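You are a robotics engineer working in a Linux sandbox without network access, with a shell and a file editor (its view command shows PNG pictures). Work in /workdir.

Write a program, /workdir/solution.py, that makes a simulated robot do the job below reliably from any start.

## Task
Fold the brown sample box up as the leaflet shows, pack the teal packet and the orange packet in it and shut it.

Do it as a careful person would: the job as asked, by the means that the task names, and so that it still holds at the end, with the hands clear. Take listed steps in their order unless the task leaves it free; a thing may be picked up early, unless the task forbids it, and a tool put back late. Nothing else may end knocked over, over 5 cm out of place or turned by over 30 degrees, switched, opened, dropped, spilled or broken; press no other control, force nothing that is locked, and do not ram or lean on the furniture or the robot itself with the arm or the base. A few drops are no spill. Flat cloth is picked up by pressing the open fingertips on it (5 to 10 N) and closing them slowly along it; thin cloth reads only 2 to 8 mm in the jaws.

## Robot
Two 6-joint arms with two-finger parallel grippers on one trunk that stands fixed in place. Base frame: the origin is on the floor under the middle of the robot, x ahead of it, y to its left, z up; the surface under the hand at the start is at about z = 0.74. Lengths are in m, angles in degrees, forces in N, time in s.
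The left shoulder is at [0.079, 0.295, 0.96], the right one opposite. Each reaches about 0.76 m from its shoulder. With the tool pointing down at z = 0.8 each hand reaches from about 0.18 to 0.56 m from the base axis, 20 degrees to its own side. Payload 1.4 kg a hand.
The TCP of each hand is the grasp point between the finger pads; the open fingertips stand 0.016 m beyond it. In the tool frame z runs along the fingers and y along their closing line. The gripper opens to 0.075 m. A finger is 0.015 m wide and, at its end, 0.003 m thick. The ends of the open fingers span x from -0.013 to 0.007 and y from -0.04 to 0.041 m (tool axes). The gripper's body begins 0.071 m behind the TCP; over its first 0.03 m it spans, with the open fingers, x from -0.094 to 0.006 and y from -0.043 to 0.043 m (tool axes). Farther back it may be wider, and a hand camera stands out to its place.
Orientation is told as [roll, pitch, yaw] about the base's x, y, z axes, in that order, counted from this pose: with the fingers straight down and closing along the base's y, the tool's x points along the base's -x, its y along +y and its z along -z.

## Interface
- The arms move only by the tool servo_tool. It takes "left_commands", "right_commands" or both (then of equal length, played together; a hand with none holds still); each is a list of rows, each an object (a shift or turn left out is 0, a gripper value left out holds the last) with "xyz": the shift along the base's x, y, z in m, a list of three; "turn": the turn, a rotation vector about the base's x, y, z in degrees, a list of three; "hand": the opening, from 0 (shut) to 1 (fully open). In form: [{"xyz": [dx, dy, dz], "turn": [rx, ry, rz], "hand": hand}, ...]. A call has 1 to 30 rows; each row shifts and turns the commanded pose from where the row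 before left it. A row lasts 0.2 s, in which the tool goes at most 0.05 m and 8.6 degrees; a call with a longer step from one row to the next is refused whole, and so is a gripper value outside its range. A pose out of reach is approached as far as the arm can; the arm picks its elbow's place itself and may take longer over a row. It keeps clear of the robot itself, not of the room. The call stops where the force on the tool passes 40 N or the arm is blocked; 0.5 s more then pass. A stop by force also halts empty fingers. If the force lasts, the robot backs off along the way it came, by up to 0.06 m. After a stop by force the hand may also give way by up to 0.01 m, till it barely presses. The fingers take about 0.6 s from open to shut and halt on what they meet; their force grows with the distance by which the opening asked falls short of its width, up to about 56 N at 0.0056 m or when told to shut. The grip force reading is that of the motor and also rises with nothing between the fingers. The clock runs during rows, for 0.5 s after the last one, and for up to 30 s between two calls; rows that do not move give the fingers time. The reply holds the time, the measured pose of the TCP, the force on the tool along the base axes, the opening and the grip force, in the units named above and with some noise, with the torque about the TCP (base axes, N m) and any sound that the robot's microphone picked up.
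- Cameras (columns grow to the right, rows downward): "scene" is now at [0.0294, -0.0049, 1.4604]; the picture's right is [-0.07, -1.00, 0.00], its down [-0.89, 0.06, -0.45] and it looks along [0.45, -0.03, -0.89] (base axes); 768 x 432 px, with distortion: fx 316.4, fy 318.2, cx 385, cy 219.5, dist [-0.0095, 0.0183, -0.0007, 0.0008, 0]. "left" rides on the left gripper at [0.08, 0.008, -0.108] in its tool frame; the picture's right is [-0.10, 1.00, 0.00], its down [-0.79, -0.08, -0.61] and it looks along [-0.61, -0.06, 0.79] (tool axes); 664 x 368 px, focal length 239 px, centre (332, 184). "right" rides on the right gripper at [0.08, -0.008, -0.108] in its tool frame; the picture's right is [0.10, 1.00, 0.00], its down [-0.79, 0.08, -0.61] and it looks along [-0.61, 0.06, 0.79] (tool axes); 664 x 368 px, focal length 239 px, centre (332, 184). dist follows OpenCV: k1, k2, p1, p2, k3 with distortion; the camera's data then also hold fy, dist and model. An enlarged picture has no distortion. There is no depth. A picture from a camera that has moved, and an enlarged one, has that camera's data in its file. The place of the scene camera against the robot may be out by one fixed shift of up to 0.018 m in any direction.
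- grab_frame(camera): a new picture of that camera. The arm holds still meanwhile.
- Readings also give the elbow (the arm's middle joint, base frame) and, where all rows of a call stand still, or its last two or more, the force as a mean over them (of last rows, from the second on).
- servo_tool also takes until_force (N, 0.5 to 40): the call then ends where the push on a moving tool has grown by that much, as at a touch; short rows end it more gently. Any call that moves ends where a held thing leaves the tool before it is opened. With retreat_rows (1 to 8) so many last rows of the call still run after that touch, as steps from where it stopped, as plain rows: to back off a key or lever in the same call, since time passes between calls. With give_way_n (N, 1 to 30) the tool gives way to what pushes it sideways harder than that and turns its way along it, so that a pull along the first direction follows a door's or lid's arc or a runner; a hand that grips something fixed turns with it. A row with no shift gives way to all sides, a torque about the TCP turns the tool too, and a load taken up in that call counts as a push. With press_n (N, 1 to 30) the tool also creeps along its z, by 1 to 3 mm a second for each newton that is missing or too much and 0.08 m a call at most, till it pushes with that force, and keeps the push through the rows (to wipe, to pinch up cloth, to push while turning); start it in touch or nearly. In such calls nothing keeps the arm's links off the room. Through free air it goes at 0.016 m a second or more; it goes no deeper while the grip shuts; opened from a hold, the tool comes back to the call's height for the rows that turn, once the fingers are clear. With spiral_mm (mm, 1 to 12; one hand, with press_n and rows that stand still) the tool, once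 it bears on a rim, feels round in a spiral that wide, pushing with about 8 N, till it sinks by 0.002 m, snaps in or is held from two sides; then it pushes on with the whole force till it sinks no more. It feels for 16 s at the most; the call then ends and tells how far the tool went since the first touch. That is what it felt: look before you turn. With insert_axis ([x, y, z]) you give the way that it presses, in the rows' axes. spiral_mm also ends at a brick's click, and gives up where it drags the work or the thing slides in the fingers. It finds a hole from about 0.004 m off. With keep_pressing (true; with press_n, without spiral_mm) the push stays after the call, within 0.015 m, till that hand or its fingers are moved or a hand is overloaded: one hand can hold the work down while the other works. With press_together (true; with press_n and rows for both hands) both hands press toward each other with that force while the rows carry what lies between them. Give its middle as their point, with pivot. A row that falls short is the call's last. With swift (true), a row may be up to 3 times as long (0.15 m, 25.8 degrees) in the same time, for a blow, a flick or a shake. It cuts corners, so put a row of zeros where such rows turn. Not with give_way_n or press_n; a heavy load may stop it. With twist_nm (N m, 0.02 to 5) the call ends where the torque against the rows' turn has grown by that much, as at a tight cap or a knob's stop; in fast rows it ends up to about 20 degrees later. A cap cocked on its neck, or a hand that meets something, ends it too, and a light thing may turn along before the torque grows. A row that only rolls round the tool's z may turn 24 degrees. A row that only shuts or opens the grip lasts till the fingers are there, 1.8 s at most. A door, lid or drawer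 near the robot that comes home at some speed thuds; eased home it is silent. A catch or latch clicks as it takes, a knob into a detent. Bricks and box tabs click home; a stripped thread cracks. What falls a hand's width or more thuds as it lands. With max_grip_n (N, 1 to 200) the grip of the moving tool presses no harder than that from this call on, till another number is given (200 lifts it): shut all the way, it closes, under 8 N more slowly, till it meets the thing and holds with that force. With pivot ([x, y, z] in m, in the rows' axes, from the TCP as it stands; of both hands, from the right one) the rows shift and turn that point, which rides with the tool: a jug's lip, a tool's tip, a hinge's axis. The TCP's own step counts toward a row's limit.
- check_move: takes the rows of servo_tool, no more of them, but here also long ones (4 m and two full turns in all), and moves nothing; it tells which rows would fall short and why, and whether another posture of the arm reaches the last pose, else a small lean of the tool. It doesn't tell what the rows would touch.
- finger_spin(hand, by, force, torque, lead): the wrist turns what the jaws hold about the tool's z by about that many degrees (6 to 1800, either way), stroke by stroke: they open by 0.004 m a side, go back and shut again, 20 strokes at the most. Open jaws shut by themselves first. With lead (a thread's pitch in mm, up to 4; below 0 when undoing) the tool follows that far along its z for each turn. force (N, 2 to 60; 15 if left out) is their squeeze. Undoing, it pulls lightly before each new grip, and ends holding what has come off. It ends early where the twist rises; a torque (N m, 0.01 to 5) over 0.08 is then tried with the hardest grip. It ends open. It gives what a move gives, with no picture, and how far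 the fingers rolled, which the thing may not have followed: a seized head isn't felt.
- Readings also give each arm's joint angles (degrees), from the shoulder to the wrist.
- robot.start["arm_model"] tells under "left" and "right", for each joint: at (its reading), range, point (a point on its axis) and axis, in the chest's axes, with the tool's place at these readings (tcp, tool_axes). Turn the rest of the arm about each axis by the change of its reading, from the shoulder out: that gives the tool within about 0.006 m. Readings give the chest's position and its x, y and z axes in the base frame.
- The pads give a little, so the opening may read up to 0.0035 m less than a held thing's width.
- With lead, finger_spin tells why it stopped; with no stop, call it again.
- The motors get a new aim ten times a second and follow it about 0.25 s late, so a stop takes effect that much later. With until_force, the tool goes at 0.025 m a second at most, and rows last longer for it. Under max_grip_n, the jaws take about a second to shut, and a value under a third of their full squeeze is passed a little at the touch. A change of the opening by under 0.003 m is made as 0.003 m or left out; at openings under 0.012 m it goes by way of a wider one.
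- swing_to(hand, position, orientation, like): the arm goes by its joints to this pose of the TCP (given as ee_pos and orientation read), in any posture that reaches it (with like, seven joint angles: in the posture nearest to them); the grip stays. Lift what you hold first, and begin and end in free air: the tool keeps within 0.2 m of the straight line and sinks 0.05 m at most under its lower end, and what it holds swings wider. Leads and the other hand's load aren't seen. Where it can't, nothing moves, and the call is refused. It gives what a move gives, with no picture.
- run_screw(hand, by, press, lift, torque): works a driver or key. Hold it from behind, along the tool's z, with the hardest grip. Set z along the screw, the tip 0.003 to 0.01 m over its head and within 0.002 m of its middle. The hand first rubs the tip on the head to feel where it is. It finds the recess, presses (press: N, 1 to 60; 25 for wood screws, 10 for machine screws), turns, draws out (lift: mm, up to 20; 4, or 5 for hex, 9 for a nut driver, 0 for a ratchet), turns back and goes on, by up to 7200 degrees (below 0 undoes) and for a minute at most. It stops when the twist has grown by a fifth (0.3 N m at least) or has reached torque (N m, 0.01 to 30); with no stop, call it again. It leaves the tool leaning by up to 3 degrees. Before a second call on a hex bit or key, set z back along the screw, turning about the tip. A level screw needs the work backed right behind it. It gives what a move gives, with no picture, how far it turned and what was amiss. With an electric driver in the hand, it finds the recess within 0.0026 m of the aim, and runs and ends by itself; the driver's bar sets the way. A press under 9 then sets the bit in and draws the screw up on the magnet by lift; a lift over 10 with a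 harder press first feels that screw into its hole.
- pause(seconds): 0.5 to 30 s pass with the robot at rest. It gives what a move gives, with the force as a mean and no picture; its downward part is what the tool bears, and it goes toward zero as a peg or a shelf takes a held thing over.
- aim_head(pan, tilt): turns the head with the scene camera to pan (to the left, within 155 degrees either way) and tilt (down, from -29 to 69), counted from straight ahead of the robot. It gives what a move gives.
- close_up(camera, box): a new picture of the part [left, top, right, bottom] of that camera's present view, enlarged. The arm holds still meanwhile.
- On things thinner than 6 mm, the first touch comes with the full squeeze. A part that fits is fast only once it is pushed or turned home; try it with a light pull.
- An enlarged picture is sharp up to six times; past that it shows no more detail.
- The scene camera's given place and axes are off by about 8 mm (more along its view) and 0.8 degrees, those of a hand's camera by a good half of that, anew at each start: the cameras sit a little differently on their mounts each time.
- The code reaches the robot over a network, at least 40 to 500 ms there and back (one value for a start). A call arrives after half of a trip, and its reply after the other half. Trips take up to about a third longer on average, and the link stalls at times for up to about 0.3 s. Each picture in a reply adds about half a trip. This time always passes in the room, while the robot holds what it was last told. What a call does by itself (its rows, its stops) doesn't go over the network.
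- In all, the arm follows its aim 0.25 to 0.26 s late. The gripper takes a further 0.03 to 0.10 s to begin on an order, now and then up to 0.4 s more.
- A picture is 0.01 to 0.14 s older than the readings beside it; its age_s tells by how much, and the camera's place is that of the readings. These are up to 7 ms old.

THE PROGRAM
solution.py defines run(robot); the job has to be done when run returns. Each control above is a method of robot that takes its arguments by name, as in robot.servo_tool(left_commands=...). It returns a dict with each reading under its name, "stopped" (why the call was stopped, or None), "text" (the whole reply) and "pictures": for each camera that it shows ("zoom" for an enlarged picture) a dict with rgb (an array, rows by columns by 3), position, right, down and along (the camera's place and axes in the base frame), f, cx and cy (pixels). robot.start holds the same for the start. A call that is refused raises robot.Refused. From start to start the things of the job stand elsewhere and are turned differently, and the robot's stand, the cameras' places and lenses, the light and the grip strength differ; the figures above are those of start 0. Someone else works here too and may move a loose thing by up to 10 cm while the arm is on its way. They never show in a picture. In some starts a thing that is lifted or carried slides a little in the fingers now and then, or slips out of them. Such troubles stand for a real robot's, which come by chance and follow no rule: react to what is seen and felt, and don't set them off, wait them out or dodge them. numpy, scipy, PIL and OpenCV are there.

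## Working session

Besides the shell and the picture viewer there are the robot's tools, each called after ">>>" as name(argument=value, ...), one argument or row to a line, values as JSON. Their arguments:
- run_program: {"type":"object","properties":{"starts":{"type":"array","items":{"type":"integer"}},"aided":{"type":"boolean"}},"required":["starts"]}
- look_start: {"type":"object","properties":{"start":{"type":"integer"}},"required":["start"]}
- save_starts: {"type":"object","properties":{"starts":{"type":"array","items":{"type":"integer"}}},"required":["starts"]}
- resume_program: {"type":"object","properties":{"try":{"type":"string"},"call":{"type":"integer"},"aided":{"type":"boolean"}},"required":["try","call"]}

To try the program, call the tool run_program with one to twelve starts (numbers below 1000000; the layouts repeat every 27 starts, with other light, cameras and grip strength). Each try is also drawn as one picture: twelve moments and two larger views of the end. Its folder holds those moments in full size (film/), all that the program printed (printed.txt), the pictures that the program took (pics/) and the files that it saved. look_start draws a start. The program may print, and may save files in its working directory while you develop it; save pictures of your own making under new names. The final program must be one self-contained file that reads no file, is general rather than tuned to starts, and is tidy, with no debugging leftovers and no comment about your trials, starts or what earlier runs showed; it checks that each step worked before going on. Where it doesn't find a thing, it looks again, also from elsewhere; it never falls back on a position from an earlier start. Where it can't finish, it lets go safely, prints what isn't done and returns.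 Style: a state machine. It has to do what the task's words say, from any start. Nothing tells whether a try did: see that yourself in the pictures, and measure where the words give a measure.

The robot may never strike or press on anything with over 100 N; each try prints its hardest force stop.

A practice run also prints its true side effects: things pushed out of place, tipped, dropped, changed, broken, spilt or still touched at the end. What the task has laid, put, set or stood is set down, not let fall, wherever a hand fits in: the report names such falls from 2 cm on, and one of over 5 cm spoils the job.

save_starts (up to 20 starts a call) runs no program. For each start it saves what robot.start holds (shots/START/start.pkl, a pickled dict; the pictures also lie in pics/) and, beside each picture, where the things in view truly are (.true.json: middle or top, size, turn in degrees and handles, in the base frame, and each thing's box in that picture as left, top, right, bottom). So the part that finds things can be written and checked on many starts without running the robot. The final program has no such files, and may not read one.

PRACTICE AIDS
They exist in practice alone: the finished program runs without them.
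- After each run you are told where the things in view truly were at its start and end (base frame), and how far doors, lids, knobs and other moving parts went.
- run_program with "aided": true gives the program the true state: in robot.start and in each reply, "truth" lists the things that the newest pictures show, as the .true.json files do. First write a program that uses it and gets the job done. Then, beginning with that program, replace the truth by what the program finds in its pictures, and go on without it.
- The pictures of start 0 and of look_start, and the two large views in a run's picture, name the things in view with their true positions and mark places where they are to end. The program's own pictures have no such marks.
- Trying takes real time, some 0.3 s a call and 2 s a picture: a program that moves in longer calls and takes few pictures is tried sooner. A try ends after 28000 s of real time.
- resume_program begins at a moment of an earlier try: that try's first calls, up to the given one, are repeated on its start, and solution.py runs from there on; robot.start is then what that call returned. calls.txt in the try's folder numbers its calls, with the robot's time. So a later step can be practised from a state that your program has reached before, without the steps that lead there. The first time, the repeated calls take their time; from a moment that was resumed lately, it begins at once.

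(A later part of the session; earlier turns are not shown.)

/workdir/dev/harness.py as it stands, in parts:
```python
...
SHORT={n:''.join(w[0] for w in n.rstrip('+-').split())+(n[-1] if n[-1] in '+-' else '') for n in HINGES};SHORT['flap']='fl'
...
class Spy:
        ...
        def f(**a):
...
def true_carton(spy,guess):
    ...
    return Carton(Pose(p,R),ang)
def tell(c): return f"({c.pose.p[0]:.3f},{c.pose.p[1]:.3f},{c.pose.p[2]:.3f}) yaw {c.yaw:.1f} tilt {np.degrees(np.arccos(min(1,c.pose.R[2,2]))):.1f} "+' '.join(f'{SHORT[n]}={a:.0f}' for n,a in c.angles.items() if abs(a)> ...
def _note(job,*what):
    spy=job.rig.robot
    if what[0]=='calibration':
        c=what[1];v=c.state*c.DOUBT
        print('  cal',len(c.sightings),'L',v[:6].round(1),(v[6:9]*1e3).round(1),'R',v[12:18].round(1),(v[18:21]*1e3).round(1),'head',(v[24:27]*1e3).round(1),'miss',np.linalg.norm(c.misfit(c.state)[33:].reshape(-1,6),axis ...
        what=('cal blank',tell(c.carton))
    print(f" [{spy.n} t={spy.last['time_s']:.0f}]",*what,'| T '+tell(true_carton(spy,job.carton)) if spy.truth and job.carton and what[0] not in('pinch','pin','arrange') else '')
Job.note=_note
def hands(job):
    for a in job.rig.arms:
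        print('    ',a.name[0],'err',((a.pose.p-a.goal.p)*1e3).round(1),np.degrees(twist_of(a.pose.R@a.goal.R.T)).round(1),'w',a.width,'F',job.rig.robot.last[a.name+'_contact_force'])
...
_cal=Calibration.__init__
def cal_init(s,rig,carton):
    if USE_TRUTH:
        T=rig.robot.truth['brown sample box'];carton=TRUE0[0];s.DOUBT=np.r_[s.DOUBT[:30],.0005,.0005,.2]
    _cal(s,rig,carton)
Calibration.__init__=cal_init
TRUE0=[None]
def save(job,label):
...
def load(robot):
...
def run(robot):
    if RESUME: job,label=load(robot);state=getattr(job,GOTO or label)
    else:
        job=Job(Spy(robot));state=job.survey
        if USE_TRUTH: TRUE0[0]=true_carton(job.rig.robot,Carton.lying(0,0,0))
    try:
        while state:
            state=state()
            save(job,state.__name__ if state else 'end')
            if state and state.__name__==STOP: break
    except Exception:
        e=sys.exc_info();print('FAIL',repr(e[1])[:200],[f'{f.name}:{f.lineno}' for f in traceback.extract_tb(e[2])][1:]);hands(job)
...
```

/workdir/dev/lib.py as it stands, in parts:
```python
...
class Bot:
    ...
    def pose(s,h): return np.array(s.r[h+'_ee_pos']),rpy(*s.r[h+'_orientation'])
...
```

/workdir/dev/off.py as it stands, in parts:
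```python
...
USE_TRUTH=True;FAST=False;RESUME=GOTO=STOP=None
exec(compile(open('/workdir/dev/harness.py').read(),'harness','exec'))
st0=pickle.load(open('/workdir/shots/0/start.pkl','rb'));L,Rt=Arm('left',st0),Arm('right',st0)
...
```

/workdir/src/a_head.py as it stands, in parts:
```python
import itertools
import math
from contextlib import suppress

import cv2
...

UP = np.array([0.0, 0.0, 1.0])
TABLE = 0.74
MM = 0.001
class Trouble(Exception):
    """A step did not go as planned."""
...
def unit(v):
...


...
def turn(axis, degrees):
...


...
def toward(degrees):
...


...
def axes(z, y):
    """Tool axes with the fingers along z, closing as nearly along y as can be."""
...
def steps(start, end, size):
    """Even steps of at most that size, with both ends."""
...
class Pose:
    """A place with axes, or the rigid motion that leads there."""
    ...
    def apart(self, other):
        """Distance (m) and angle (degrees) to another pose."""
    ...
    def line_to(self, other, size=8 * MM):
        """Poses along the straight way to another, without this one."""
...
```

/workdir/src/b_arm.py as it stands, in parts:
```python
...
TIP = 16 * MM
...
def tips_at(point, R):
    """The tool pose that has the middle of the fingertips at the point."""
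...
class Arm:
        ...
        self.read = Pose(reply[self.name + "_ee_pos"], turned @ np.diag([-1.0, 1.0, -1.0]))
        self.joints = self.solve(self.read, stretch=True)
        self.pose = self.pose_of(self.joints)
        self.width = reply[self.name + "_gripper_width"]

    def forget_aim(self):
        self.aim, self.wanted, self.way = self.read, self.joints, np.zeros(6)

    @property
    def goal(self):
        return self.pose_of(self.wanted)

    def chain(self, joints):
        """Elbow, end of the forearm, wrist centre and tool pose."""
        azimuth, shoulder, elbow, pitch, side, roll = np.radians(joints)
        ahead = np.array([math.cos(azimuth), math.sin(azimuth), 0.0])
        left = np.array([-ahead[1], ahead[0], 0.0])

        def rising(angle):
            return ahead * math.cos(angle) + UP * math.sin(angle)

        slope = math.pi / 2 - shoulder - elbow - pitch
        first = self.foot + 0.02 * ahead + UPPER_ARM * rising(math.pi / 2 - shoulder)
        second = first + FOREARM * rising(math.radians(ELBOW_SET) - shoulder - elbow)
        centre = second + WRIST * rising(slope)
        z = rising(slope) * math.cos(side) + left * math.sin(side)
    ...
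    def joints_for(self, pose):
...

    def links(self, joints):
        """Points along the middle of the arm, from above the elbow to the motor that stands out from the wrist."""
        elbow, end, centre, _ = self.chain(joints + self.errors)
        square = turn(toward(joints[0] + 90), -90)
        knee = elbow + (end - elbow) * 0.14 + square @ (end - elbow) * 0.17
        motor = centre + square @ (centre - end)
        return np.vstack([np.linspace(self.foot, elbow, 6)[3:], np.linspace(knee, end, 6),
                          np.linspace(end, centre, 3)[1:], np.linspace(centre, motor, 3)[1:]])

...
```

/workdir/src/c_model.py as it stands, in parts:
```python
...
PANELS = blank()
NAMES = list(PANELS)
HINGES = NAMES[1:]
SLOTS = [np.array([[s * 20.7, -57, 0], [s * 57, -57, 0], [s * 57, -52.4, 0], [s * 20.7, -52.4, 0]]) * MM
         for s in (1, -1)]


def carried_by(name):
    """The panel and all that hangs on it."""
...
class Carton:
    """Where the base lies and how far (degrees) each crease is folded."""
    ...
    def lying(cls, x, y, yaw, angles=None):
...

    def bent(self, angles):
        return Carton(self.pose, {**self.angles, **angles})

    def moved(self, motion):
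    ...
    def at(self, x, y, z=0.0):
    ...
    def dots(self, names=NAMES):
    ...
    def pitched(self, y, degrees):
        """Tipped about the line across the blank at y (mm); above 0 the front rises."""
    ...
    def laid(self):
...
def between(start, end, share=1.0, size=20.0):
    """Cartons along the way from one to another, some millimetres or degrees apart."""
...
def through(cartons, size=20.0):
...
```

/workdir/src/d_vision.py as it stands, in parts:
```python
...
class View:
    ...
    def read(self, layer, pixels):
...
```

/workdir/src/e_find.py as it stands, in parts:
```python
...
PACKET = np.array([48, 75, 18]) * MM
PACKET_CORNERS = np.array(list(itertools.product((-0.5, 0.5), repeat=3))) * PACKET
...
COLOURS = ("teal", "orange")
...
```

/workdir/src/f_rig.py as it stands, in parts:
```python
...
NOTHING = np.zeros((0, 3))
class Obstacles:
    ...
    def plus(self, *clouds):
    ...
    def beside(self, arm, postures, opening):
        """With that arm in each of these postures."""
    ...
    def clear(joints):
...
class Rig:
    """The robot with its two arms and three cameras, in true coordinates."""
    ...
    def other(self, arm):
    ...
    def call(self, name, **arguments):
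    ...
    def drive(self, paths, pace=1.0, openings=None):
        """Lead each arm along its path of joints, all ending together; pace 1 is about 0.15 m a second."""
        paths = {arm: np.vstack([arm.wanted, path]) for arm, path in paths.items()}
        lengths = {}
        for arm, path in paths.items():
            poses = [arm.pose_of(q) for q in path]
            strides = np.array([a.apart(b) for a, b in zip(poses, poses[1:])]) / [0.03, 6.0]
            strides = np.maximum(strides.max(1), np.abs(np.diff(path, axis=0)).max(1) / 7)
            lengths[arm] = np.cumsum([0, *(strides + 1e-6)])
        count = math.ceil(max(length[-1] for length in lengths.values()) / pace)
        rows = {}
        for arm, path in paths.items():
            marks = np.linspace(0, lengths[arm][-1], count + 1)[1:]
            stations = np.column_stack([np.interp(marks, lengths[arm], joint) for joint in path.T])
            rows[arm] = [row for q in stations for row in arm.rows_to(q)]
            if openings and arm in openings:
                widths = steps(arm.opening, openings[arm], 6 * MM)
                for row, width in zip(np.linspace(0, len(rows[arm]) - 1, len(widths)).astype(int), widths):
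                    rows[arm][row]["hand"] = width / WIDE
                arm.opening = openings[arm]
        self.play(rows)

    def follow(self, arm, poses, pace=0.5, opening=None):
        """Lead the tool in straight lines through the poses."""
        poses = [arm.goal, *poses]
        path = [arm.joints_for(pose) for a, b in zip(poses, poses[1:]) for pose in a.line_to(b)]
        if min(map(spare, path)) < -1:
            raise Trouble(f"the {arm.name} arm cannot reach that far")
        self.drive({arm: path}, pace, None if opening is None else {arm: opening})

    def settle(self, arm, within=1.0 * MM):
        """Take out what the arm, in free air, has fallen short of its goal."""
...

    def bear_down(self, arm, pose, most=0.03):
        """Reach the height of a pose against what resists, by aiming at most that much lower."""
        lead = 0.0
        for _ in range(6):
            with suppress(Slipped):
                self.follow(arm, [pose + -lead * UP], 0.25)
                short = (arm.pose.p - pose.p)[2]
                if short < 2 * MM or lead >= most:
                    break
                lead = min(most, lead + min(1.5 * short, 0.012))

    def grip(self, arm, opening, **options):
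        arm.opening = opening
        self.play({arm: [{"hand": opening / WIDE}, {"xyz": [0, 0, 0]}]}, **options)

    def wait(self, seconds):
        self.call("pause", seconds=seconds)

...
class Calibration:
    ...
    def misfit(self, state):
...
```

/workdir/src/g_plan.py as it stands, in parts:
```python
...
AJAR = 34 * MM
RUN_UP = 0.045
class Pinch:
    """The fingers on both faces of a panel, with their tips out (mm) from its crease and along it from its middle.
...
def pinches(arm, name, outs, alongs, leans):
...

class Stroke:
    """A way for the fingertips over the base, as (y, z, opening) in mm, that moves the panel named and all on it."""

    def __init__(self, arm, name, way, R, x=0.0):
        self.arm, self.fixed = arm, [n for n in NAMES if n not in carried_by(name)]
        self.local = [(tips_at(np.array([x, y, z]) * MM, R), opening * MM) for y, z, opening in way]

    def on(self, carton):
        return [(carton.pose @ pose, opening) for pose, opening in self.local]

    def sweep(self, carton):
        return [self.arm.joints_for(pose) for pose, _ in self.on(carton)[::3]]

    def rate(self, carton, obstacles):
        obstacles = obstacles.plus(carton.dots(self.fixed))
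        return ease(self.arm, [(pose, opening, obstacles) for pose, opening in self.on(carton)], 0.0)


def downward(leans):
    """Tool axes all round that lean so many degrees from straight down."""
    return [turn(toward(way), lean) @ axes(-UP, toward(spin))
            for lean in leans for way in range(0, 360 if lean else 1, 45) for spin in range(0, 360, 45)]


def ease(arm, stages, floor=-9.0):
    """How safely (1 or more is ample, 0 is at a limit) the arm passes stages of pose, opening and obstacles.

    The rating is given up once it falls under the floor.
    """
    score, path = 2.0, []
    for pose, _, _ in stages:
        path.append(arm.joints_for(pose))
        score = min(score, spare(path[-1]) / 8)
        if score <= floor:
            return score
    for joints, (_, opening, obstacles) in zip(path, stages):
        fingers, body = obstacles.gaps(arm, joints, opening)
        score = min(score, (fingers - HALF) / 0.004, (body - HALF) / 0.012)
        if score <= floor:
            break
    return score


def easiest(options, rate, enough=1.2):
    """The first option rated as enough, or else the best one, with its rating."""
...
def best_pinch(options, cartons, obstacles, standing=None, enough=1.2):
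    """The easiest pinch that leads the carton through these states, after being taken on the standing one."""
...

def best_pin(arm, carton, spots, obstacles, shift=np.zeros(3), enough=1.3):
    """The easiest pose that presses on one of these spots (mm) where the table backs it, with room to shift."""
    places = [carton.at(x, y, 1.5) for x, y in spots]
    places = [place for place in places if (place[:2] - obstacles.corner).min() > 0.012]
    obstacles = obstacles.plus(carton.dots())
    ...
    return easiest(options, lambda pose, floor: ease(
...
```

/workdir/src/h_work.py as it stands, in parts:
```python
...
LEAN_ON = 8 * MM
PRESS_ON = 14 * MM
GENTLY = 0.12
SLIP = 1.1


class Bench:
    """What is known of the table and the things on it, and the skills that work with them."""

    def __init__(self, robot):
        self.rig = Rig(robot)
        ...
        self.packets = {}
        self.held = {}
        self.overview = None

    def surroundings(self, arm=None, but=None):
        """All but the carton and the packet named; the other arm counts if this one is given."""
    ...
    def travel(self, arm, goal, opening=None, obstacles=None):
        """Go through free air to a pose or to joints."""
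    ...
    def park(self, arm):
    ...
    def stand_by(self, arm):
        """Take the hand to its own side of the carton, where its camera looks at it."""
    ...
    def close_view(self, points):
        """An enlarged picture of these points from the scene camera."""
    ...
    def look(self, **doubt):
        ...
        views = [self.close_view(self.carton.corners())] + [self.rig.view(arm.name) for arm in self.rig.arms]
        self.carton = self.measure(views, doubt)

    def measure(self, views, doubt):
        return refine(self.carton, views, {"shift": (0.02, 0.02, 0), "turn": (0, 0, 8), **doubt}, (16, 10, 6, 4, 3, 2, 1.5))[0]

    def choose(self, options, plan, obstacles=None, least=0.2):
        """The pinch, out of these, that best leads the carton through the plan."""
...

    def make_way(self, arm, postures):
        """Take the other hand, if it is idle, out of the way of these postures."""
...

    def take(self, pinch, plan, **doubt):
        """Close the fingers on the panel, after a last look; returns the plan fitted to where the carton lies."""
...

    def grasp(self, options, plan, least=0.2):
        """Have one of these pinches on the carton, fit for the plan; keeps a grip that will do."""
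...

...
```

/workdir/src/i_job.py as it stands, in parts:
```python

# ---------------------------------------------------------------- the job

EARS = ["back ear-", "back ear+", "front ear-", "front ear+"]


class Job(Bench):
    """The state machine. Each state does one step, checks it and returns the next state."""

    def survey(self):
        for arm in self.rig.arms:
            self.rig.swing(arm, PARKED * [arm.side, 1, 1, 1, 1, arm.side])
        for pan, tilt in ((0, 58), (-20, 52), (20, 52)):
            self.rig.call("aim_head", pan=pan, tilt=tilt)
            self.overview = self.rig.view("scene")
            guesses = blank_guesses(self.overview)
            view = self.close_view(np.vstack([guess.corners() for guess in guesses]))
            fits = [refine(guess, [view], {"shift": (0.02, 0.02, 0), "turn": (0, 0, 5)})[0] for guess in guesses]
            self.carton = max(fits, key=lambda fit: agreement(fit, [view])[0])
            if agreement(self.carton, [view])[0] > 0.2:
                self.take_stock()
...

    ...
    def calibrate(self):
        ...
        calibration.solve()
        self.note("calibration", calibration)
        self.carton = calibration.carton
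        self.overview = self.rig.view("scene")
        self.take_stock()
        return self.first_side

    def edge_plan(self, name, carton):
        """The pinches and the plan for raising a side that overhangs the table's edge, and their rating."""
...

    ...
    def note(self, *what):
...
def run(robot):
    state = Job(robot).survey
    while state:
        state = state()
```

```bash
cd /workdir; cp -r src src_v1; python3 - <<'E'
s=open('src/g_plan.py').read()
a=s.index('class Stroke:');b=s.index('def downward')
s=s[:a]+'''class Stroke:
    """A way for the fingertips over a thing.

    Each key holds their x, y and z (mm) in its frame, their tilt about its x (degrees) and their opening (mm).
    """

    def __init__(self, arm, keys, R):
        self.arm, self.keys, self.R = arm, keys, R

    def on(self, frame):
        return [(frame @ tips_at(np.array([x, y, z]) * MM, turn(ACROSS, tilt) @ self.R), opening * MM)
                for x, y, z, tilt, opening in self.keys]

    def sweep(self, frame):
        return [self.arm.joints_for(pose) for pose, _ in self.on(frame)[::1 + len(self.keys) // 8]]

    def rate(self, frame, obstacles, floor=0.0):
        return ease(self.arm, [(pose, opening, obstacles) for pose, opening in self.on(frame)], floor)


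def strokes(arms, keys, leans=(0, -15, 15, -30, 30)):
    """The stroke with the fingers closing along the thing's y, by either hand, either way round and leaning sideways."""
    return [Stroke(arm, keys, turn(ALONG, lean) @ axes(-UP, flip * ALONG))
            for lean in leans for arm in arms for flip in (1, -1)]


def pins(arms, spots, shift=(0, 0), leans=(0, 15, 28)):
    """The ways down onto one of the spots (mm) with shut fingers, and up again after a shift."""
    return [Stroke(arm, [(x, y, z + 12, 0, 0), (x + shift[0], y + shift[1], z + 30, 0, 0)],
                   turn(toward(way), lean) @ axes(-UP, toward(spin)))
            for lean in leans for way in range(0, 360 if lean else 1, 45) for spin in range(0, 360, 45)
            for arm in arms for x, y, z in spots]


'''+s[s.index('def ease('):s.index('def best_pin(')]+'''def best_stroke(options, frame, obstacles, enough=1.2):
    return easiest(options, lambda stroke, floor: stroke.rate(frame, obstacles, floor), enough)


def best_team(leads, helps, frame, around, spared=(NOTHING, NOTHING)):
    """The easiest two strokes for the two hands at once, each clear of its own points, and their rating."""
    helpers = {}

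    def rate(stroke, floor):
        score = stroke.rate(frame, around.plus(spared[0]), floor)
        if score > max(floor, 0.0):
            rest = around.plus(spared[1]).beside(stroke.arm, stroke.sweep(frame), AJAR)
            helpers[stroke], room = best_stroke([other for other in helps if other.arm is not stroke.arm], frame, rest)
            score = min(score, room)
        return score

    lead, score = easiest(leads, rate, 0.9)
    return lead, helpers.get(lead), score
'''
open('src/g_plan.py','w').write(s)

s=open('src/a_head.py').read()
s=s.replace('UP = np.array([0.0, 0.0, 1.0])','ACROSS, ALONG, UP = np.eye(3)').replace('import math\n','import math\nfrom collections import Counter\n')
open('src/a_head.py','w').write(s)

s=open('src/f_rig.py').read()
a=s.index('    def bear_down');b=s.index('    def grip(')
s=s[:a]+'''    def insist(self, arm, pose, way=-UP, most=0.03):
        """Get as far as a pose in that direction against what resists, by aiming at most so far beyond it."""
        lead = 0.0
        for _ in range(6):
            with suppress(Slipped):
                self.follow(arm, [pose + lead * way], 0.25)
                short = (pose.p - arm.pose.p) @ way
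                if short < 2 * MM or lead >= most:
                    break
                lead = min(most, lead + min(1.5 * short, 0.012))

'''+s[b:]
s=s.replace('''        self.call("pause", seconds=seconds)''','''        for part in np.diff(steps(0, seconds, 30)):
            self.call("pause", seconds=float(part))''')
s=s.replace('''        poses = [arm.goal, *poses]
        path = [arm.joints_for(pose) for a, b in zip(poses, poses[1:]) for pose in a.line_to(b)]
        if min(map(spare, path)) < -1:
            raise Trouble(f"the {arm.name} arm cannot reach that far")
        self.drive({arm: path}, pace, None if opening is None else {arm: opening})
''','''        self.drive({arm: arm.path_through(poses)}, pace, None if opening is None else {arm: opening})

    def together(self, keys, pace=0.25):
        """Lead each tool straight to its pose and opening, even if something leaves the fingers."""
        with suppress(Slipped):
            self.drive({arm: arm.path_through([pose]) for arm, (pose, _) in keys.items()}, pace,
                       {arm: opening for arm, (_, opening) in keys.items()})
''')
s=s.replace("            if openings and arm in openings:","            if openings and openings.get(arm, arm.opening) != arm.opening:")
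open('src/f_rig.py','w').write(s)

s=open('src/b_arm.py').read()
s=s.replace('''    def links(self, joints):''','''    def path_through(self, poses):
        poses = [self.goal, *poses]
        path = [self.joints_for(pose) for a, b in zip(poses, poses[1:]) for pose in a.line_to(b)]
        if min(map(spare, path)) < -1:
            raise Trouble(f"the {self.name} arm cannot reach that far")
        return path

    def links(self, joints):''')
open('src/b_arm.py','w').write(s)

s=open('src/c_model.py').read()
s=s.replace('''    def bent(self, angles):''','''    @property
    def tilt(self):
        return math.degrees(math.acos(min(1.0, self.pose.R[2, 2])))

    @property
    def gape(self):
        """How far (degrees) the lid stands above the level of the base."""
        return 180 - self.angles["back"] - self.angles["lid"]

    def bent(self, angles):''')
s=s.replace('''HINGES = NAMES[1:]
''','''HINGES = NAMES[1:]
SIDES, WINGS = ["side+", "side-"], ["wing+", "wing-"]
EARS = ["back ear-", "back ear+", "front ear-", "front ear+"]
''')
open('src/c_model.py','w').write(s)

s=open('src/h_work.py').read()
a=s.index('    def choose(');b=s.index('    def make_way')
s=s[:a]+'''    def choose(self, options, plan, obstacles):
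        """The pinch, out of these, that best leads the carton through the plan."""
        pinch, score = best_pinch(options, plan, obstacles, self.carton)
        if score < FEASIBLE:
            raise Trouble(f"the {options[0].arm.name} hand has no good grip on the {options[0].name}")
        return pinch

'''+s[b:s.index('    def grasp(')]+'''    def grasp(self, options, plan):
        """Have one of these pinches on the carton, fit for the plan; keeps a grip that will do."""
        arm = options[0].arm
        obstacles = self.surroundings(arm if self.rig.other(arm) in self.held else None)
        held = self.held.get(arm)
        if held and held.name == options[0].name and best_pinch([held], plan, obstacles)[1] > 0.6:
            self.make_way(arm, held.sweep(self.carton, plan)[1:])
            return plan
        return self.take(self.choose(options, plan, obstacles), plan)

    def lead(self, arm, *cartons, press=LEAN_ON, pace=0.6):
        """Bring the carton by the pinched panel through these states, leaning on the table."""
        states = through([self.carton, *cartons], 8)
        self.rig.follow(arm, [self.held[arm].on(carton) + -press * UP for carton in states], pace)
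        self.carton = states[-1]

    def let_go(self, *arms):
        for arm in arms:
            if arm in self.held:
                if self.held.pop(arm):
                    self.rig.grip(arm, AJAR)
                self.rig.follow(arm, [Pose(arm.pose.p, arm.goal.R).back(RUN_UP)])

    def overbend(self, arm, plan, most, dwell, press=LEAN_ON):
        """Hold the pinched panel well past its place, as far as there is room, so that it springs back to there."""
        pinch, last = self.held[arm], plan[-1]
        for angle in np.arange(last.angles[pinch.name], most + 1, 2):
            if best_pinch([pinch], [plan[-1], last.bent({pinch.name: angle})], self.surroundings(arm))[1] < 0.05:
                break
            last = last.bent({pinch.name: angle})
        self.unsure = {pinch.name: 40}
        self.lead(arm, *plan[1:], last, press=press)
        if dwell:
            self.rig.wait(dwell)
        rest = last.angles[pinch.name] * np.interp(dwell, *KEPT_SHARE)
        self.lead(arm, last.bent({pinch.name: rest + 11}), press=press)
        self.lead(arm, self.carton.laid(), press=0)
        self.let_go(arm)
        self.carton = self.carton.bent({pinch.name: rest})
        self.look(**{pinch.name: 8})

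    def carry(self, goal):
        """Bring the carton by a side wall to that place, with as many grips as it takes."""
        walls = [pinches(arm, name, [23], [0, -25, 25], SQUARE_FIRST)
                 for arm in (self.right, self.left) for name in SIDES if self.carton.angles[name] > 30]
        for _ in range(5):
            distance, angle = self.carton.pose.apart(goal.pose)
            if distance < 0.01 and angle < 3:
                return
            ways = [(options, between(self.carton, Carton(goal.pose, self.carton.angles), share))
                    for share in (1.0, 0.7, 0.4) for options in walls]
            way, _ = easiest(ways, lambda way, _: best_pinch(*way, self.surroundings(), self.carton, 0.6)[1], 0.6)
            options, plan = way or ways[-1]
            self.let_go(self.rig.other(options[0].arm))
            self.lead(options[0].arm, *self.grasp(options, plan)[1:], press=2 * MM)
        raise Trouble("the carton could not be brought into place")

    def arrange(self, rate, yaws=range(-210, -59, 15), enough=0.9):
        """See that the carton lies where the next step is rated well enough, moving it no farther than need be."""
        rest = cKDTree(self.surroundings().points)

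        def rating(place, floor):
            room = (place.dots().mean(0)[:2] - self.corner - 0.02).min() / 0.02
            if room > floor:
                swept = np.vstack([carton.dots()[::3] for carton in between(self.carton, place, size=15)[1:]])
                room = min(room, rest.query(swept, distance_upper_bound=0.05)[0].min() / 0.02)
            return min(room, rate(place)) if room > floor else room

        here = rate(self.carton)
        if here < 0.8 * enough:
            stations = itertools.product((0.38, 0.42, 0.46), self.corner[1] + steps(0.08, 0.28, 0.041), yaws)
            places = sorted((Carton.lying(*place, self.carton.angles) for place in stations),
                            key=lambda place: np.dot(place.pose.apart(self.carton.pose), [500, 1]))
            place, score = easiest(places, rating, enough)
            if max(here, score) < FEASIBLE:
                raise Trouble("there is no place for the carton that suits the next step")
            if score > here + 0.1:
                self.carry(place)

    def prepare(self, ways, **where):
        """Arrange the carton for one of the ways, each some pinches and what gives their plan, and take hold.

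        Returns the arm and the plan.
        """
        def best(carton):
            return easiest(ways, lambda way, _: best_pinch(way[0], way[1](carton), self.surroundings(), carton, 0.9)[1], 0.9)

        self.arrange(lambda carton: best(carton)[1], **where)
        options, plan_for = best(self.carton)[0] or ways[0]
        self.let_go(self.rig.other(options[0].arm))
        return options[0].arm, self.grasp(options, plan_for(self.carton))

    def team_up(self, team, **where):
        """Arrange the carton for the two strokes that team picks on it, and return them with both hands free."""
        self.arrange(lambda carton: team(carton)[2], **where)
        if self.held:
            self.let_go(*self.rig.arms)
            self.look()
        lead, helper, score = team(self.carton)
        if score < FEASIBLE:
            raise Trouble("there is no room for both hands at the carton")
        return lead, helper

    def begin(self, stroke, frame):
        """Bring the hand to the start of a stroke."""
        self.let_go(stroke.arm)
        self.make_way(stroke.arm, stroke.sweep(frame))
        self.travel(stroke.arm, *stroke.on(frame)[0])
        self.held[stroke.arm] = None

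    def pin(self, stroke, frame, press=PRESS_ON):
        """From the start of a pin's stroke, press on the thing."""
        arm, (pose, _) = stroke.arm, stroke.on(frame)[0]
        self.rig.follow(arm, [pose])
        self.rig.settle(arm, 2 * MM)
        self.rig.follow(arm, [pose + -(12 * MM + press) * UP], GENTLY)

    def slide(self, arms, frame, spots, shift, obstacles, press=PRESS_ON):
        """Push a flat thing along the table under the fingertips of one of the arms, which is returned."""
        stroke, score = best_stroke(pins(arms, spots, shift @ frame.R / MM, (0, 15, 28, 42, 55)), frame, obstacles)
        if score < FEASIBLE:
            raise Trouble("a thing that has to be moved is out of reach")
        self.begin(stroke, frame)
        self.pin(stroke, frame, press)
        self.rig.follow(stroke.arm, [stroke.arm.goal + SLIP * shift], 0.3)
        self.let_go(stroke.arm)
        return stroke.arm
'''
s=s.replace('SLIP = 1.1\n','''SLIP = 1.1
FEASIBLE = 0.15
SQUARE_FIRST = [0, -15, 15, -30, 30, -45, 45]
KEPT_SHARE = [0, 15, 60], [0.5, 0.565, 0.6]
''').replace('''        self.held = {}
''','''        self.held = {}
        self.unsure = {}
''').replace('''        self.carton = self.measure(views, doubt)
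''','''        self.carton = self.measure(views, doubt)
        self.unsure = {}
''')
open('src/h_work.py','w').write(s)

s=open('src/i_job.py').read()
head=s[s.index('    def survey'):s.index('    def edge_plan')].replace('        self.note("calibration", calibration)\n','').replace('return self.first_side','return self.decide')
open('src/i_job.py','w').write('''

# ---------------------------------------------------------------- the job

GRIP_DEPTH = 11
PACKET_GRIP = 8
LID_PARTS = carried_by("back")


class Job(Bench):
    """The state machine. Each state does one step, looks at the result and returns the next state."""

    def __init__(self, robot):
        super().__init__(robot)
        self.tries = Counter()
        self.locked = False
        self.packed = {}

'''+head+'''    def decide(self):
        """Go on with the first step of the leaflet that the carton still lacks."""
        angles = self.carton.angles

        def least(names):
            return min(angles[name] for name in names)

        tucked = self.carton.gape < 16 and angles["flap"] > 72
        lacking = [(self.lay_flat, self.carton.tilt > 10),
                   (self.first_side, max(angles[name] for name in SIDES) < 30),
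                   (self.second_side, least(SIDES) < 30),
                   (self.square_side, not self.locked and least(SIDES) < 79),
                   (self.turn_ear, not self.locked and least(EARS) < 76),
                   (self.raise_front, angles["front"] < 30),
                   (self.lock_front, not self.locked),
                   (self.raise_back, angles["back"] < 25),
                   (self.raise_wing, least(WINGS) < 35),
                   (self.square_wing, not tucked and least(WINGS) < 85),
                   (self.bend_flap, angles["flap"] < 35),
                   (self.bend_lid, angles["lid"] < 26),
                   (self.pack, len(self.packed) < len(COLOURS)),
                   (self.shut, not tucked),
                   (self.press_home, self.carton.gape > 2.5)]
        return next((state for state, lacks in lacking if lacks), None)

    def lay_flat(self):
        """Set the carton, which has tipped over a crease, back on its base."""
        walls = [pinches(arm, name, [23], [0, -25, 25], SQUARE_FIRST) for arm in self.rig.arms for name in SIDES]
        plan = [self.carton, self.carton.pitched(61.5, -self.carton.tilt)]
        options = max(walls, key=lambda options: best_pinch(options, plan, self.surroundings(), self.carton)[1])
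        self.lead(options[0].arm, self.grasp(options, plan)[-1], press=0)
        self.let_go(options[0].arm)
        self.look()
        return self.decide

    def first_side(self):
        """Slide the side that faces right over the table's edge, where it can be pinched, and raise it."""
        name = "side+" if self.carton.yaw < 0 else "side-"
        options = pinches(self.right, name, [23], [0, -20, 20, -35, 35], range(-60, 31, 10))

        def best(carton):
            plans = [[carton.bent({name: first}), carton.bent({name: 50}), carton.moved(Pose([0, 0.03, 0])).bent({name: 100})]
                     for first in (12, 22)]
            return easiest(plans, lambda plan, _: best_pinch(options, plan, self.surroundings(), carton, 0.9)[1], 0.9)

        plan, score = best(self.carton)
        if score > 0.7:
            self.overbend(self.right, self.grasp(options, plan), 100, 0)
            return self.decide
        x, y, _ = self.carton.pose.p
        shifts = [np.array([np.clip(x, 0.39, 0.42) - x, self.corner[1] + inside * MM - y, 0]) for inside in range(85, 45, -5)]
        shift, score = easiest(shifts, lambda shift, _: best(self.carton.moved(Pose(shift)))[1], 0.9)
        if score < FEASIBLE:
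            raise Trouble("no way to pinch the first side")
        far = -20 if name == "side+" else 20
        self.slide([self.right], self.carton.pose, [(far, y, 1.5) for y in (30, 0, -30)], shift - [0, 6 * MM, 0],
                   self.surroundings().plus(self.carton.dots()))
        self.carton = self.carton.moved(Pose(0.8 * shift))
        self.stand_by(self.right)
        self.look()
        return self.decide

    def second_side(self):
        """Tip the blank by the side that stands, so that the other hand can pinch the other side."""
        down, up = sorted(SIDES, key=self.carton.angles.get)
        holder, taker = (self.right, self.left) if up == "side+" else (self.left, self.right)
        holds = pinches(holder, up, [23], [0], SQUARE_FIRST)
        grips = pinches(taker, down, [23], [0, -20, 20], taker.side * np.arange(-30, 61, 10))

        def tipping(carton):
            return [carton, carton.pitched(262, 18)]

        def raising(tipped):
            flat = tipped.pitched(262, -tipped.tilt).laid()
            return [tipped.bent({down: 15}), flat.bent({down: 50}), flat.bent({down: 100})]

        def rate(carton):
            plan = tipping(carton)
            score = best_pinch(grips, raising(plan[-1]), self.surroundings(), plan[-1], 0.9)[1]
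            return min(score, best_pinch(holds, plan, self.surroundings(), carton, 0.9)[1]) if score > 0 else score

        if 0 < self.carton.yaw < 160:
            self.carry(Carton.lying(0.44, self.corner[1] + 0.14, 175))
        self.arrange(rate, yaws=range(-120, -59, 10))
        self.let_go(taker)
        self.lead(holder, *self.grasp(holds, tipping(self.carton))[1:], press=0)
        self.stand_by(taker)
        self.look()
        plan = raising(self.carton)
        plan = self.take(self.choose(grips, plan, self.surroundings()), plan)
        self.let_go(holder)
        self.park(holder)
        self.overbend(taker, plan, 100, 0)
        return self.decide

    def square_side(self):
        def way(arm, name):
            return (pinches(arm, name, [23, 28], [0], arm.side * np.arange(-30, 61, 10)),
                    lambda carton: [carton, carton.bent({name: 139})])

        ways = [way(arm, name) for arm, name in zip((self.right, self.left), SIDES) if self.carton.angles[name] < 79]
        self.overbend(*self.prepare(ways), 143, 60)
        return self.decide

    def turn_ear(self):
        """Turn in an ear, bearing on the far end of its side so that the blank stays put."""
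        def way(arm, name):
            down, end = (1 if name in ("front ear+", "back ear-") else -1), (1 if "back" in name else -1)

            def plan_for(carton):
                upright = carton.bent({PANELS[name].parent: 89})
                return [upright] + [c.pitched(58 * end, -3 * end) for c in (upright, upright.bent({name: 153}))]

            return pinches(arm, name, [45], [0, -6 * down], down * np.array([90, 75, 105, 60])), plan_for

        ways = [way(arm, name) for name in EARS if self.carton.angles[name] < 76 for arm in (self.right, self.left)]
        self.overbend(*self.prepare(ways), 153, 15, 6 * MM)
        return self.decide

    def roll(self, name, rest):
        """Fold a wall up by rolling the carton over that crease and back, so that the table does the bending."""
        y = PANELS[name].pivot[1] / MM

        def plan_for(carton):
            return [carton.pitched(y, np.sign(y) * a).bent({name: max(a, carton.angles[name])}) for a in steps(0, 88, 11)]

        arm, plan = self.prepare([(pinches(arm, side, [23], [0, -25, 25], SQUARE_FIRST), plan_for)
                                  for arm in (self.right, self.left) for side in SIDES])
        self.unsure = {name: 40}
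        self.lead(arm, *plan[1:], press=6 * MM)
        self.rig.wait(10)
        self.lead(arm, *plan[-2::-1], press=2 * MM)
        self.carton = self.carton.bent({name: rest})
        self.let_go(arm)
        self.look(**{name: 12})
        return self.decide

    def raise_front(self):
        return self.roll("front", 49)

    def lock_front(self):
        """Push the inner wall over the ears with one finger, squeeze it to the front wall and press its tabs home."""
        now = Carton(Pose(), self.carton.angles)
        up = now.bent({"front": 90, "top": now.angles["top"] + 15})
        way = []
        for state in through([now.bent({"front": now.angles["front"] - 20}), up, up.bent({"top": 92, "inner": 18})], 15):
            face, edge = (state.on("inner", 0, -116.5 - out, -2)[1:] / MM for out in (31, 45))
            z = min(face[1], edge[1] - 17) if edge[0] < face[0] else face[1]
            way.append((min(face[0], edge[0] - 0.36 * (edge[1] - z)) - 25, z, 46))
        way = [(way[0][0], way[0][1] + 40, 46), *way, (-50, 27, 46), (-46, 22, 32), (-47, 8, 26)]
        pushes = strokes(self.rig.arms, [(0, y, z, 0, opening) for y, z, opening in way])
        holds = pins(self.rig.arms, [(x, y, 1.5) for y in (95, 135, 175) for x in (0, -40, 40)])
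        spared = [name for name in NAMES if "front" not in name and name not in ("top", "inner")]

        def team(carton):
            backed = [hold for hold in holds if (carton.at(*hold.keys[0][:2])[:2] - self.corner).min() > 0.012]
            return best_team(pushes, backed, carton.pose, self.surroundings(), (carton.dots(spared), carton.dots()))

        push, hold = self.team_up(team)
        arm = push.arm
        self.begin(hold, self.carton.pose)
        self.begin(push, self.carton.pose)
        self.look()
        self.pin(hold, self.carton.pose)
        keys = push.on(self.carton.pose)
        self.rig.follow(arm, [keys[0][0]])
        self.rig.settle(arm)
        self.unsure = {"front": 30, "top": 40, "inner": 40}
        for opening, stage in itertools.groupby(keys, key=lambda key: key[1]):
            poses = [pose for pose, _ in stage]
            with suppress(Slipped):
                if opening != arm.opening:
                    self.rig.grip(arm, opening, max_grip_n=15)
                self.rig.follow(arm, poses, 0.3)
            self.rig.insist(arm, poses[-1])
        clicks = self.rig.clicks
        self.held[arm] = Pinch(arm, "front", 0, 0, 0, 1)
        self.rig.grip(arm, 0.0, max_grip_n=200)
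        if not 7 * MM < arm.width < 13 * MM:
            raise Trouble("the inner wall did not fold down")
        self.carton = self.carton.bent({"front": 90, "top": 82, "inner": 98, **dict.fromkeys(SIDES + EARS[2:], 90)})
        self.let_go(hold.arm)
        wall = Pose(arm.pose.p, arm.goal.R)
        top = tips_at(wall([0, 0, TIP]) * [1, 1, 0] + (TABLE + 0.051) * UP, wall.R)
        self.rig.grip(arm, 24 * MM)
        self.held[arm] = None
        self.rig.follow(arm, [wall, top + 0.02 * UP])
        self.rig.grip(arm, 0.0)
        self.rig.settle(arm)
        self.rig.follow(arm, [top + -PRESS_ON * UP], GENTLY)
        self.locked = self.rig.clicks >= clicks + 2
        self.let_go(arm)
        self.look()
        return self.decide

    def raise_back(self):
        return self.roll("back", 38)

    def bend_on_lid(self, names, peak, most, dwell, yaws):
        def way(arm, name):
            end = -1 if name == "wing-" else 1
            return (pinches(arm, name, [22], -end * np.array([20, 5]), end * np.array([15, 0, 30, -15, 45, -30])),
                    lambda carton: [carton.bent({name: max(12, carton.angles[name])}), carton.bent({name: peak})])

        ways = [way(arm, name) for name in names for arm in (self.right, self.left)]
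        self.overbend(*self.prepare(ways, yaws=yaws), most, dwell, 3 * MM)
        return self.decide

    def raise_wing(self):
        return self.bend_on_lid([n for n in WINGS if self.carton.angles[n] < 35], 105, 115, 0, range(-150, -29, 15))

    def square_wing(self):
        return self.bend_on_lid([n for n in WINGS if self.carton.angles[n] < 85], 140, 154, 120, range(-150, -29, 15))

    def bend_flap(self):
        return self.bend_on_lid(["flap"], 100, 104, 0, range(-195, 1, 15))

    def bend_lid(self):
        """Lay the back wall on the table and raise the lid from it by a wing, so that its crease gives."""
        def plan_for(carton):
            back = carton.angles["back"]
            tipped = [carton.bent({"lid": angle}).pitched(61.5, back) for angle in (back, 68, back)]
            return [carton, *tipped, carton.bent({"lid": 38, **dict.fromkeys(WINGS, 100)})]

        ways = [(pinches(arm, name, [19], end * np.array([0, 15, -15]), end * np.array([45, 30, 60, 15, 0, 75])), plan_for)
                for arm in self.rig.arms for name, end in zip(WINGS, (1, -1))]
        arm, plan = self.prepare(ways, yaws=range(-195, 1, 15))
        self.unsure = {"lid": 30}
        self.lead(arm, *plan[1:3])
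        self.rig.wait(15)
        self.lead(arm, plan[3], press=5 * MM)
        self.lead(arm, plan[4], press=MM)
        self.let_go(arm)
        self.carton = self.carton.bent({name: plan[0].angles[name] for name in WINGS})
        self.look(lid=10)
        return self.decide

    def locate(self, colour):
        """Find a packet on the table anew."""
        view = self.close_view(self.packets[colour](PACKET_CORNERS * [6, 4, 1]))
        found = find_packet(view, colour)
        if not found:
            raise Trouble(f"the {colour} packet is not to be seen")
        self.packets[colour] = found

    def pick_ups(self, colour, R, arm):
        """The easiest way down onto the packet with the tool's axes at R to it, its frame and its rating."""
        stroke = Stroke(arm, [(0, 0, 50, 0, 70), (0, 0, 9 - GRIP_DEPTH, 0, 70)], R)
        frames = [self.packets[colour] @ Pose(R=turn(UP, half)) for half in (0, 180)]
        around = self.surroundings(but=colour).plus(self.carton.dots())
        return stroke, *easiest(frames, lambda frame, floor: stroke.rate(frame, around, floor))

    def pack(self):
        """Set a packet down in one half of the box, its fingers sliding down close to the wall."""
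        colour = next(colour for colour in COLOURS if colour not in self.packed)
        self.locate(colour)
        halves = [-np.sign(pose.p[0]) for pose in self.packed.values()] or [1, -1]
        ways = [Stroke(arm, [(half * x, 5, z, 0, 54) for x, z in ((22, 80), (22, 40), (32, 30), (28, 19.5 - GRIP_DEPTH))],
                       turn(ACROSS, lean) @ axes(-UP, flip * ACROSS))
                for lean in (15, 0, 30, -15, 45) for arm in self.rig.arms for flip in (1, -1) for half in halves]
        ways = [way for way in ways if self.pick_ups(colour, way.R, way.arm)[2] > 0.4]
        if not ways:
            packet = self.packets[colour]
            shift = 0.08 * unit(([0.38, 0.15, 0] - packet.p) * [1, 1, 0])
            self.stand_by(self.slide(self.rig.arms, packet, [(0, 0, 9)], shift,
                                     self.surroundings(but=colour).plus(self.carton.dots()), LEAN_ON))
            return self.decide

        def best(carton):
            return best_stroke(ways, carton.pose, self.surroundings(but=colour).plus(carton.dots(LID_PARTS)), 0.9)

        def rate(carton):
            score = best(carton)[1]
            return min(score, self.closing_team(carton)[2]) if score > 0 and not self.packed else score

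        self.arrange(rate, yaws=range(-210, 31, 15))
        self.let_go(*self.rig.arms)
        put, score = best(self.carton)
        if score < FEASIBLE:
            raise Trouble(f"there is no way to put the {colour} packet in")
        arm = put.arm
        self.pick_up(colour, *self.pick_ups(colour, put.R, arm)[:2])
        self.make_way(arm, put.sweep(self.carton.pose))
        obstacles = self.obstacles(arm)
        self.travel(arm, put.on(self.carton.pose)[0][0], None,
                    obstacles.plus(*(obstacles.points + 0.025 * toward(way) for way in range(0, 360, 90))))
        self.look()
        poses = [pose for pose, _ in put.on(self.carton.pose)]
        self.rig.follow(arm, poses[:1])
        self.rig.settle(arm)
        self.rig.follow(arm, poses[1:3], 0.3)
        self.rig.settle(arm, 2 * MM)
        self.rig.follow(arm, [poses[3] + -3 * MM * UP], GENTLY)
        self.rig.grip(arm, arm.width + 7 * MM)
        self.rig.follow(arm, poses[2::-1], 0.3)
        self.packed[colour] = Pose([put.keys[-1][0] * MM, 5 * MM, 10.5 * MM])
        self.look()
        return self.decide

    def pick_up(self, colour, stroke, frame):
        """Take a packet by its long sides, a little above the table."""
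        arm = stroke.arm
        self.begin(stroke, frame)
        self.rig.settle(arm, 3 * MM)
        seen = find_packet(self.rig.view(arm.name), colour)
        if not seen or np.linalg.norm(seen.p - frame.p) > 0.025:
            raise Trouble(f"the {colour} packet is not where it was")
        frame = min((seen @ Pose(R=turn(UP, half)) for half in (0, 180)), key=lambda pose: pose.apart(frame)[1])
        (above, _), (grip, _) = stroke.on(frame)
        self.rig.follow(arm, [above])
        self.rig.settle(arm)
        self.rig.follow(arm, [grip + -13 * MM * UP], 0.2)
        self.rig.follow(arm, [grip + (arm.pose.p[2] - grip.p[2] + 5 * MM) * UP], 0.2)
        self.rig.settle(arm, 2 * MM)
        self.rig.grip(arm, 0.0, max_grip_n=PACKET_GRIP)
        if abs(arm.width - PACKET[0]) > 5 * MM:
            raise Trouble(f"the fingers did not close on the {colour} packet")
        del self.held[arm], self.packets[colour]
        self.rig.follow(arm, [grip + 0.07 * UP])

    def closing_keys(self, carton):
        """The keys of the hand that cups the lid and back wall, and of the one that stops the box and tucks the flap."""
        now = Carton(Pose(), carton.angles)
        back, lid, flap = (carton.angles[name] for name in ("back", "lid", "flap"))

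        def cup(back, lid, out, tilt, off=(0, 0)):
            y, z = now.bent({"back": back, "lid": lid}).on("lid", 0, 109.6 + out, -3)[1:] / MM + off + 35 * toward(tilt)[:2]
            return 0, y, z, tilt, 70

        def paddle(angle, off, tilt):
            return 0, *(now.bent({"back": 87, "lid": 65, "flap": angle}).on("flap", 0, 262.3, -2)[1:] / MM + off), tilt, 0

        stop, hold, low = (0, -67, 36, 48, 0), cup(89, 63, 62, -32), cup(89, 77, 62, -27)
        return [(cup(back, lid, 42, -55, (40, 20)), (0, -90, 46, 48, 0)),
                (cup(back, lid, 42, -55, (12, 0)), stop),
                (cup(52, lid + 7, 40, -52), stop),
                (cup(70, lid + 16, 40, -48), stop),
                (cup(90, 56, 42, -45), stop),
                (cup(90, 60, 52, -37), stop),
                (hold, (0, -100, 46, 48, 0)),
                (hold, paddle(flap, (-22, -6), 0)),
                (hold, paddle(flap, (-8, -9), 0)),
                (hold, paddle(70, (-3, -8), 5)),
                (hold, paddle(90, (-3, -5), 15)),
                (hold, (0, -42, 63, 24, 0)),
                (low, (0, -36, 61, 24, 0)),
                (low, (0, -85, 66, 24, 0)),
                (cup(89, 83, 64, -22), (0, -100, 75, 24, 0)),
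                (cup(89, 83, 64, -22, (20, 45)), (0, -100, 75, 24, 0))]

    def closing_team(self, carton):
        cups, tucks = (strokes(self.rig.arms, keys) for keys in zip(*self.closing_keys(carton)))
        return best_team(cups, tucks, carton.pose, self.surroundings())

    def shut(self):
        """Bring the lid down with its wings inside, then push the flap in behind the front wall."""
        cup, tuck = team = self.team_up(self.closing_team, yaws=range(-210, 31, 15))

        def go(*stages):
            for stage in stages:
                self.rig.together({stroke.arm: stroke.on(frame)[stage] for stroke in team})
                with suppress(Slipped):
                    self.rig.settle(cup.arm, 3 * MM)

        for stroke in team:
            self.begin(stroke, self.carton.pose)
        self.look()
        frame = self.carton.pose
        go(0)
        self.rig.settle(tuck.arm)
        self.unsure = {"back": 30, "lid": 30, "flap": 20}
        go(*range(1, 8))
        self.carton = self.carton.bent({"back": 89, "lid": 63})
        self.look(back=5, lid=10)
        if self.carton.gape > 38:
            raise Trouble("a wing has caught on the side of the box")
        frame = self.carton.pose
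        self.unsure = {"back": 30, "lid": 30, "flap": 20}
        go(*range(7, 11))
        self.rig.insist(tuck.arm, tuck.on(frame)[11][0], frame.R @ turn(ACROSS, 24) @ ALONG, 0.02)
        go(*range(12, 16))
        self.held.clear()
        self.carton = self.carton.bent({"back": 88, "lid": 85, "flap": 90})
        self.look(back=3, lid=10)
        return self.decide

    def press_home(self):
        """Press on the seam between lid and front wall, which stops the fingertips where the lid is flush."""
        keys = [(0, -54, 85, 0, 40), (0, -54, 62, 0, 40)]
        ways = [Stroke(arm, keys, turn(ACROSS, lean) @ axes(-UP, toward(spin)))
                for lean in (0, 10, -10) for arm in self.rig.arms for spin in (10, -10, 170, 190)]
        stroke, score = best_stroke(ways, self.carton.pose, self.surroundings())
        if score < FEASIBLE:
            raise Trouble("the lid cannot be pressed home")
        self.begin(stroke, self.carton.pose)
        self.look()
        self.rig.follow(stroke.arm, [stroke.on(self.carton.pose)[0][0]])
        self.rig.settle(stroke.arm)
        self.rig.follow(stroke.arm, [stroke.arm.goal + -(36 * MM + LEAN_ON) * UP], GENTLY)
        self.let_go(stroke.arm)
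        self.carton = self.carton.bent({"lid": 180 - self.carton.angles["back"]})
        self.look(lid=5)
        return self.decide


def run(robot):
    state = Job(robot).survey
    while state:
        state = state()
''')

s=open('dev/harness.py').read()
a=s.index('def _note(');b=s.index('def hands(')
s=s[:a]+'''JOB=[None]
def T(): return tell(true_carton(JOB[0].rig.robot,JOB[0].carton)) if JOB[0].rig.robot.truth else ''
def say(*a): print(f' [{JOB[0].rig.robot.n}]',*a)
def after(cls,name,f):
    old=getattr(cls,name)
    def new(self,*a,**k):
        r=old(self,*a,**k);f(self,r,*a,**k);return r
    new.__name__=name;setattr(cls,name,new)
after(Bench,'choose',lambda s,r,*a:say('pinch',r.arm.name,r.name,r.choice))
_carry=Bench.carry
def carry(s,goal): say('carry to',goal.pose.p[:2],round(goal.yaw));_carry(s,goal)
Bench.carry=carry
after(Rig,'wait',lambda s,r,t:say('held',t,T()))
after(Rig,'insist',lambda s,r,arm,pose,*a:say('insist',((arm.pose.p-pose.p)@JOB[0].carton.pose.R/MM).round(),'lead',round(np.linalg.norm(arm.goal.p-pose.p)/MM),T()))
def _cal_done(c):
    v=c.state*c.DOUBT
    print('  cal',len(c.sightings),'L',v[:6].round(1),(v[6:9]*1e3).round(1),'R',v[12:18].round(1),(v[18:21]*1e3).round(1),'head',(v[24:27]*1e3).round(1),'miss',np.linalg.norm(c.misfit(c.state)[33:].reshape(-1,6),axis=1).round(1))
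CAL=[None]
after(Job,'calibrate',lambda s,r:(_cal_done(CAL[0]),say('blank',tell(s.carton),'| T',T()),pickle.dump((CAL[0].sightings,CAL[0].state,true_carton(s.rig.robot,s.carton)),open('cal.pkl','wb'))))
'''+s[b:]
s=s.replace("    _cal(s,rig,carton)\n","    _cal(s,rig,carton);CAL[0]=s\n")
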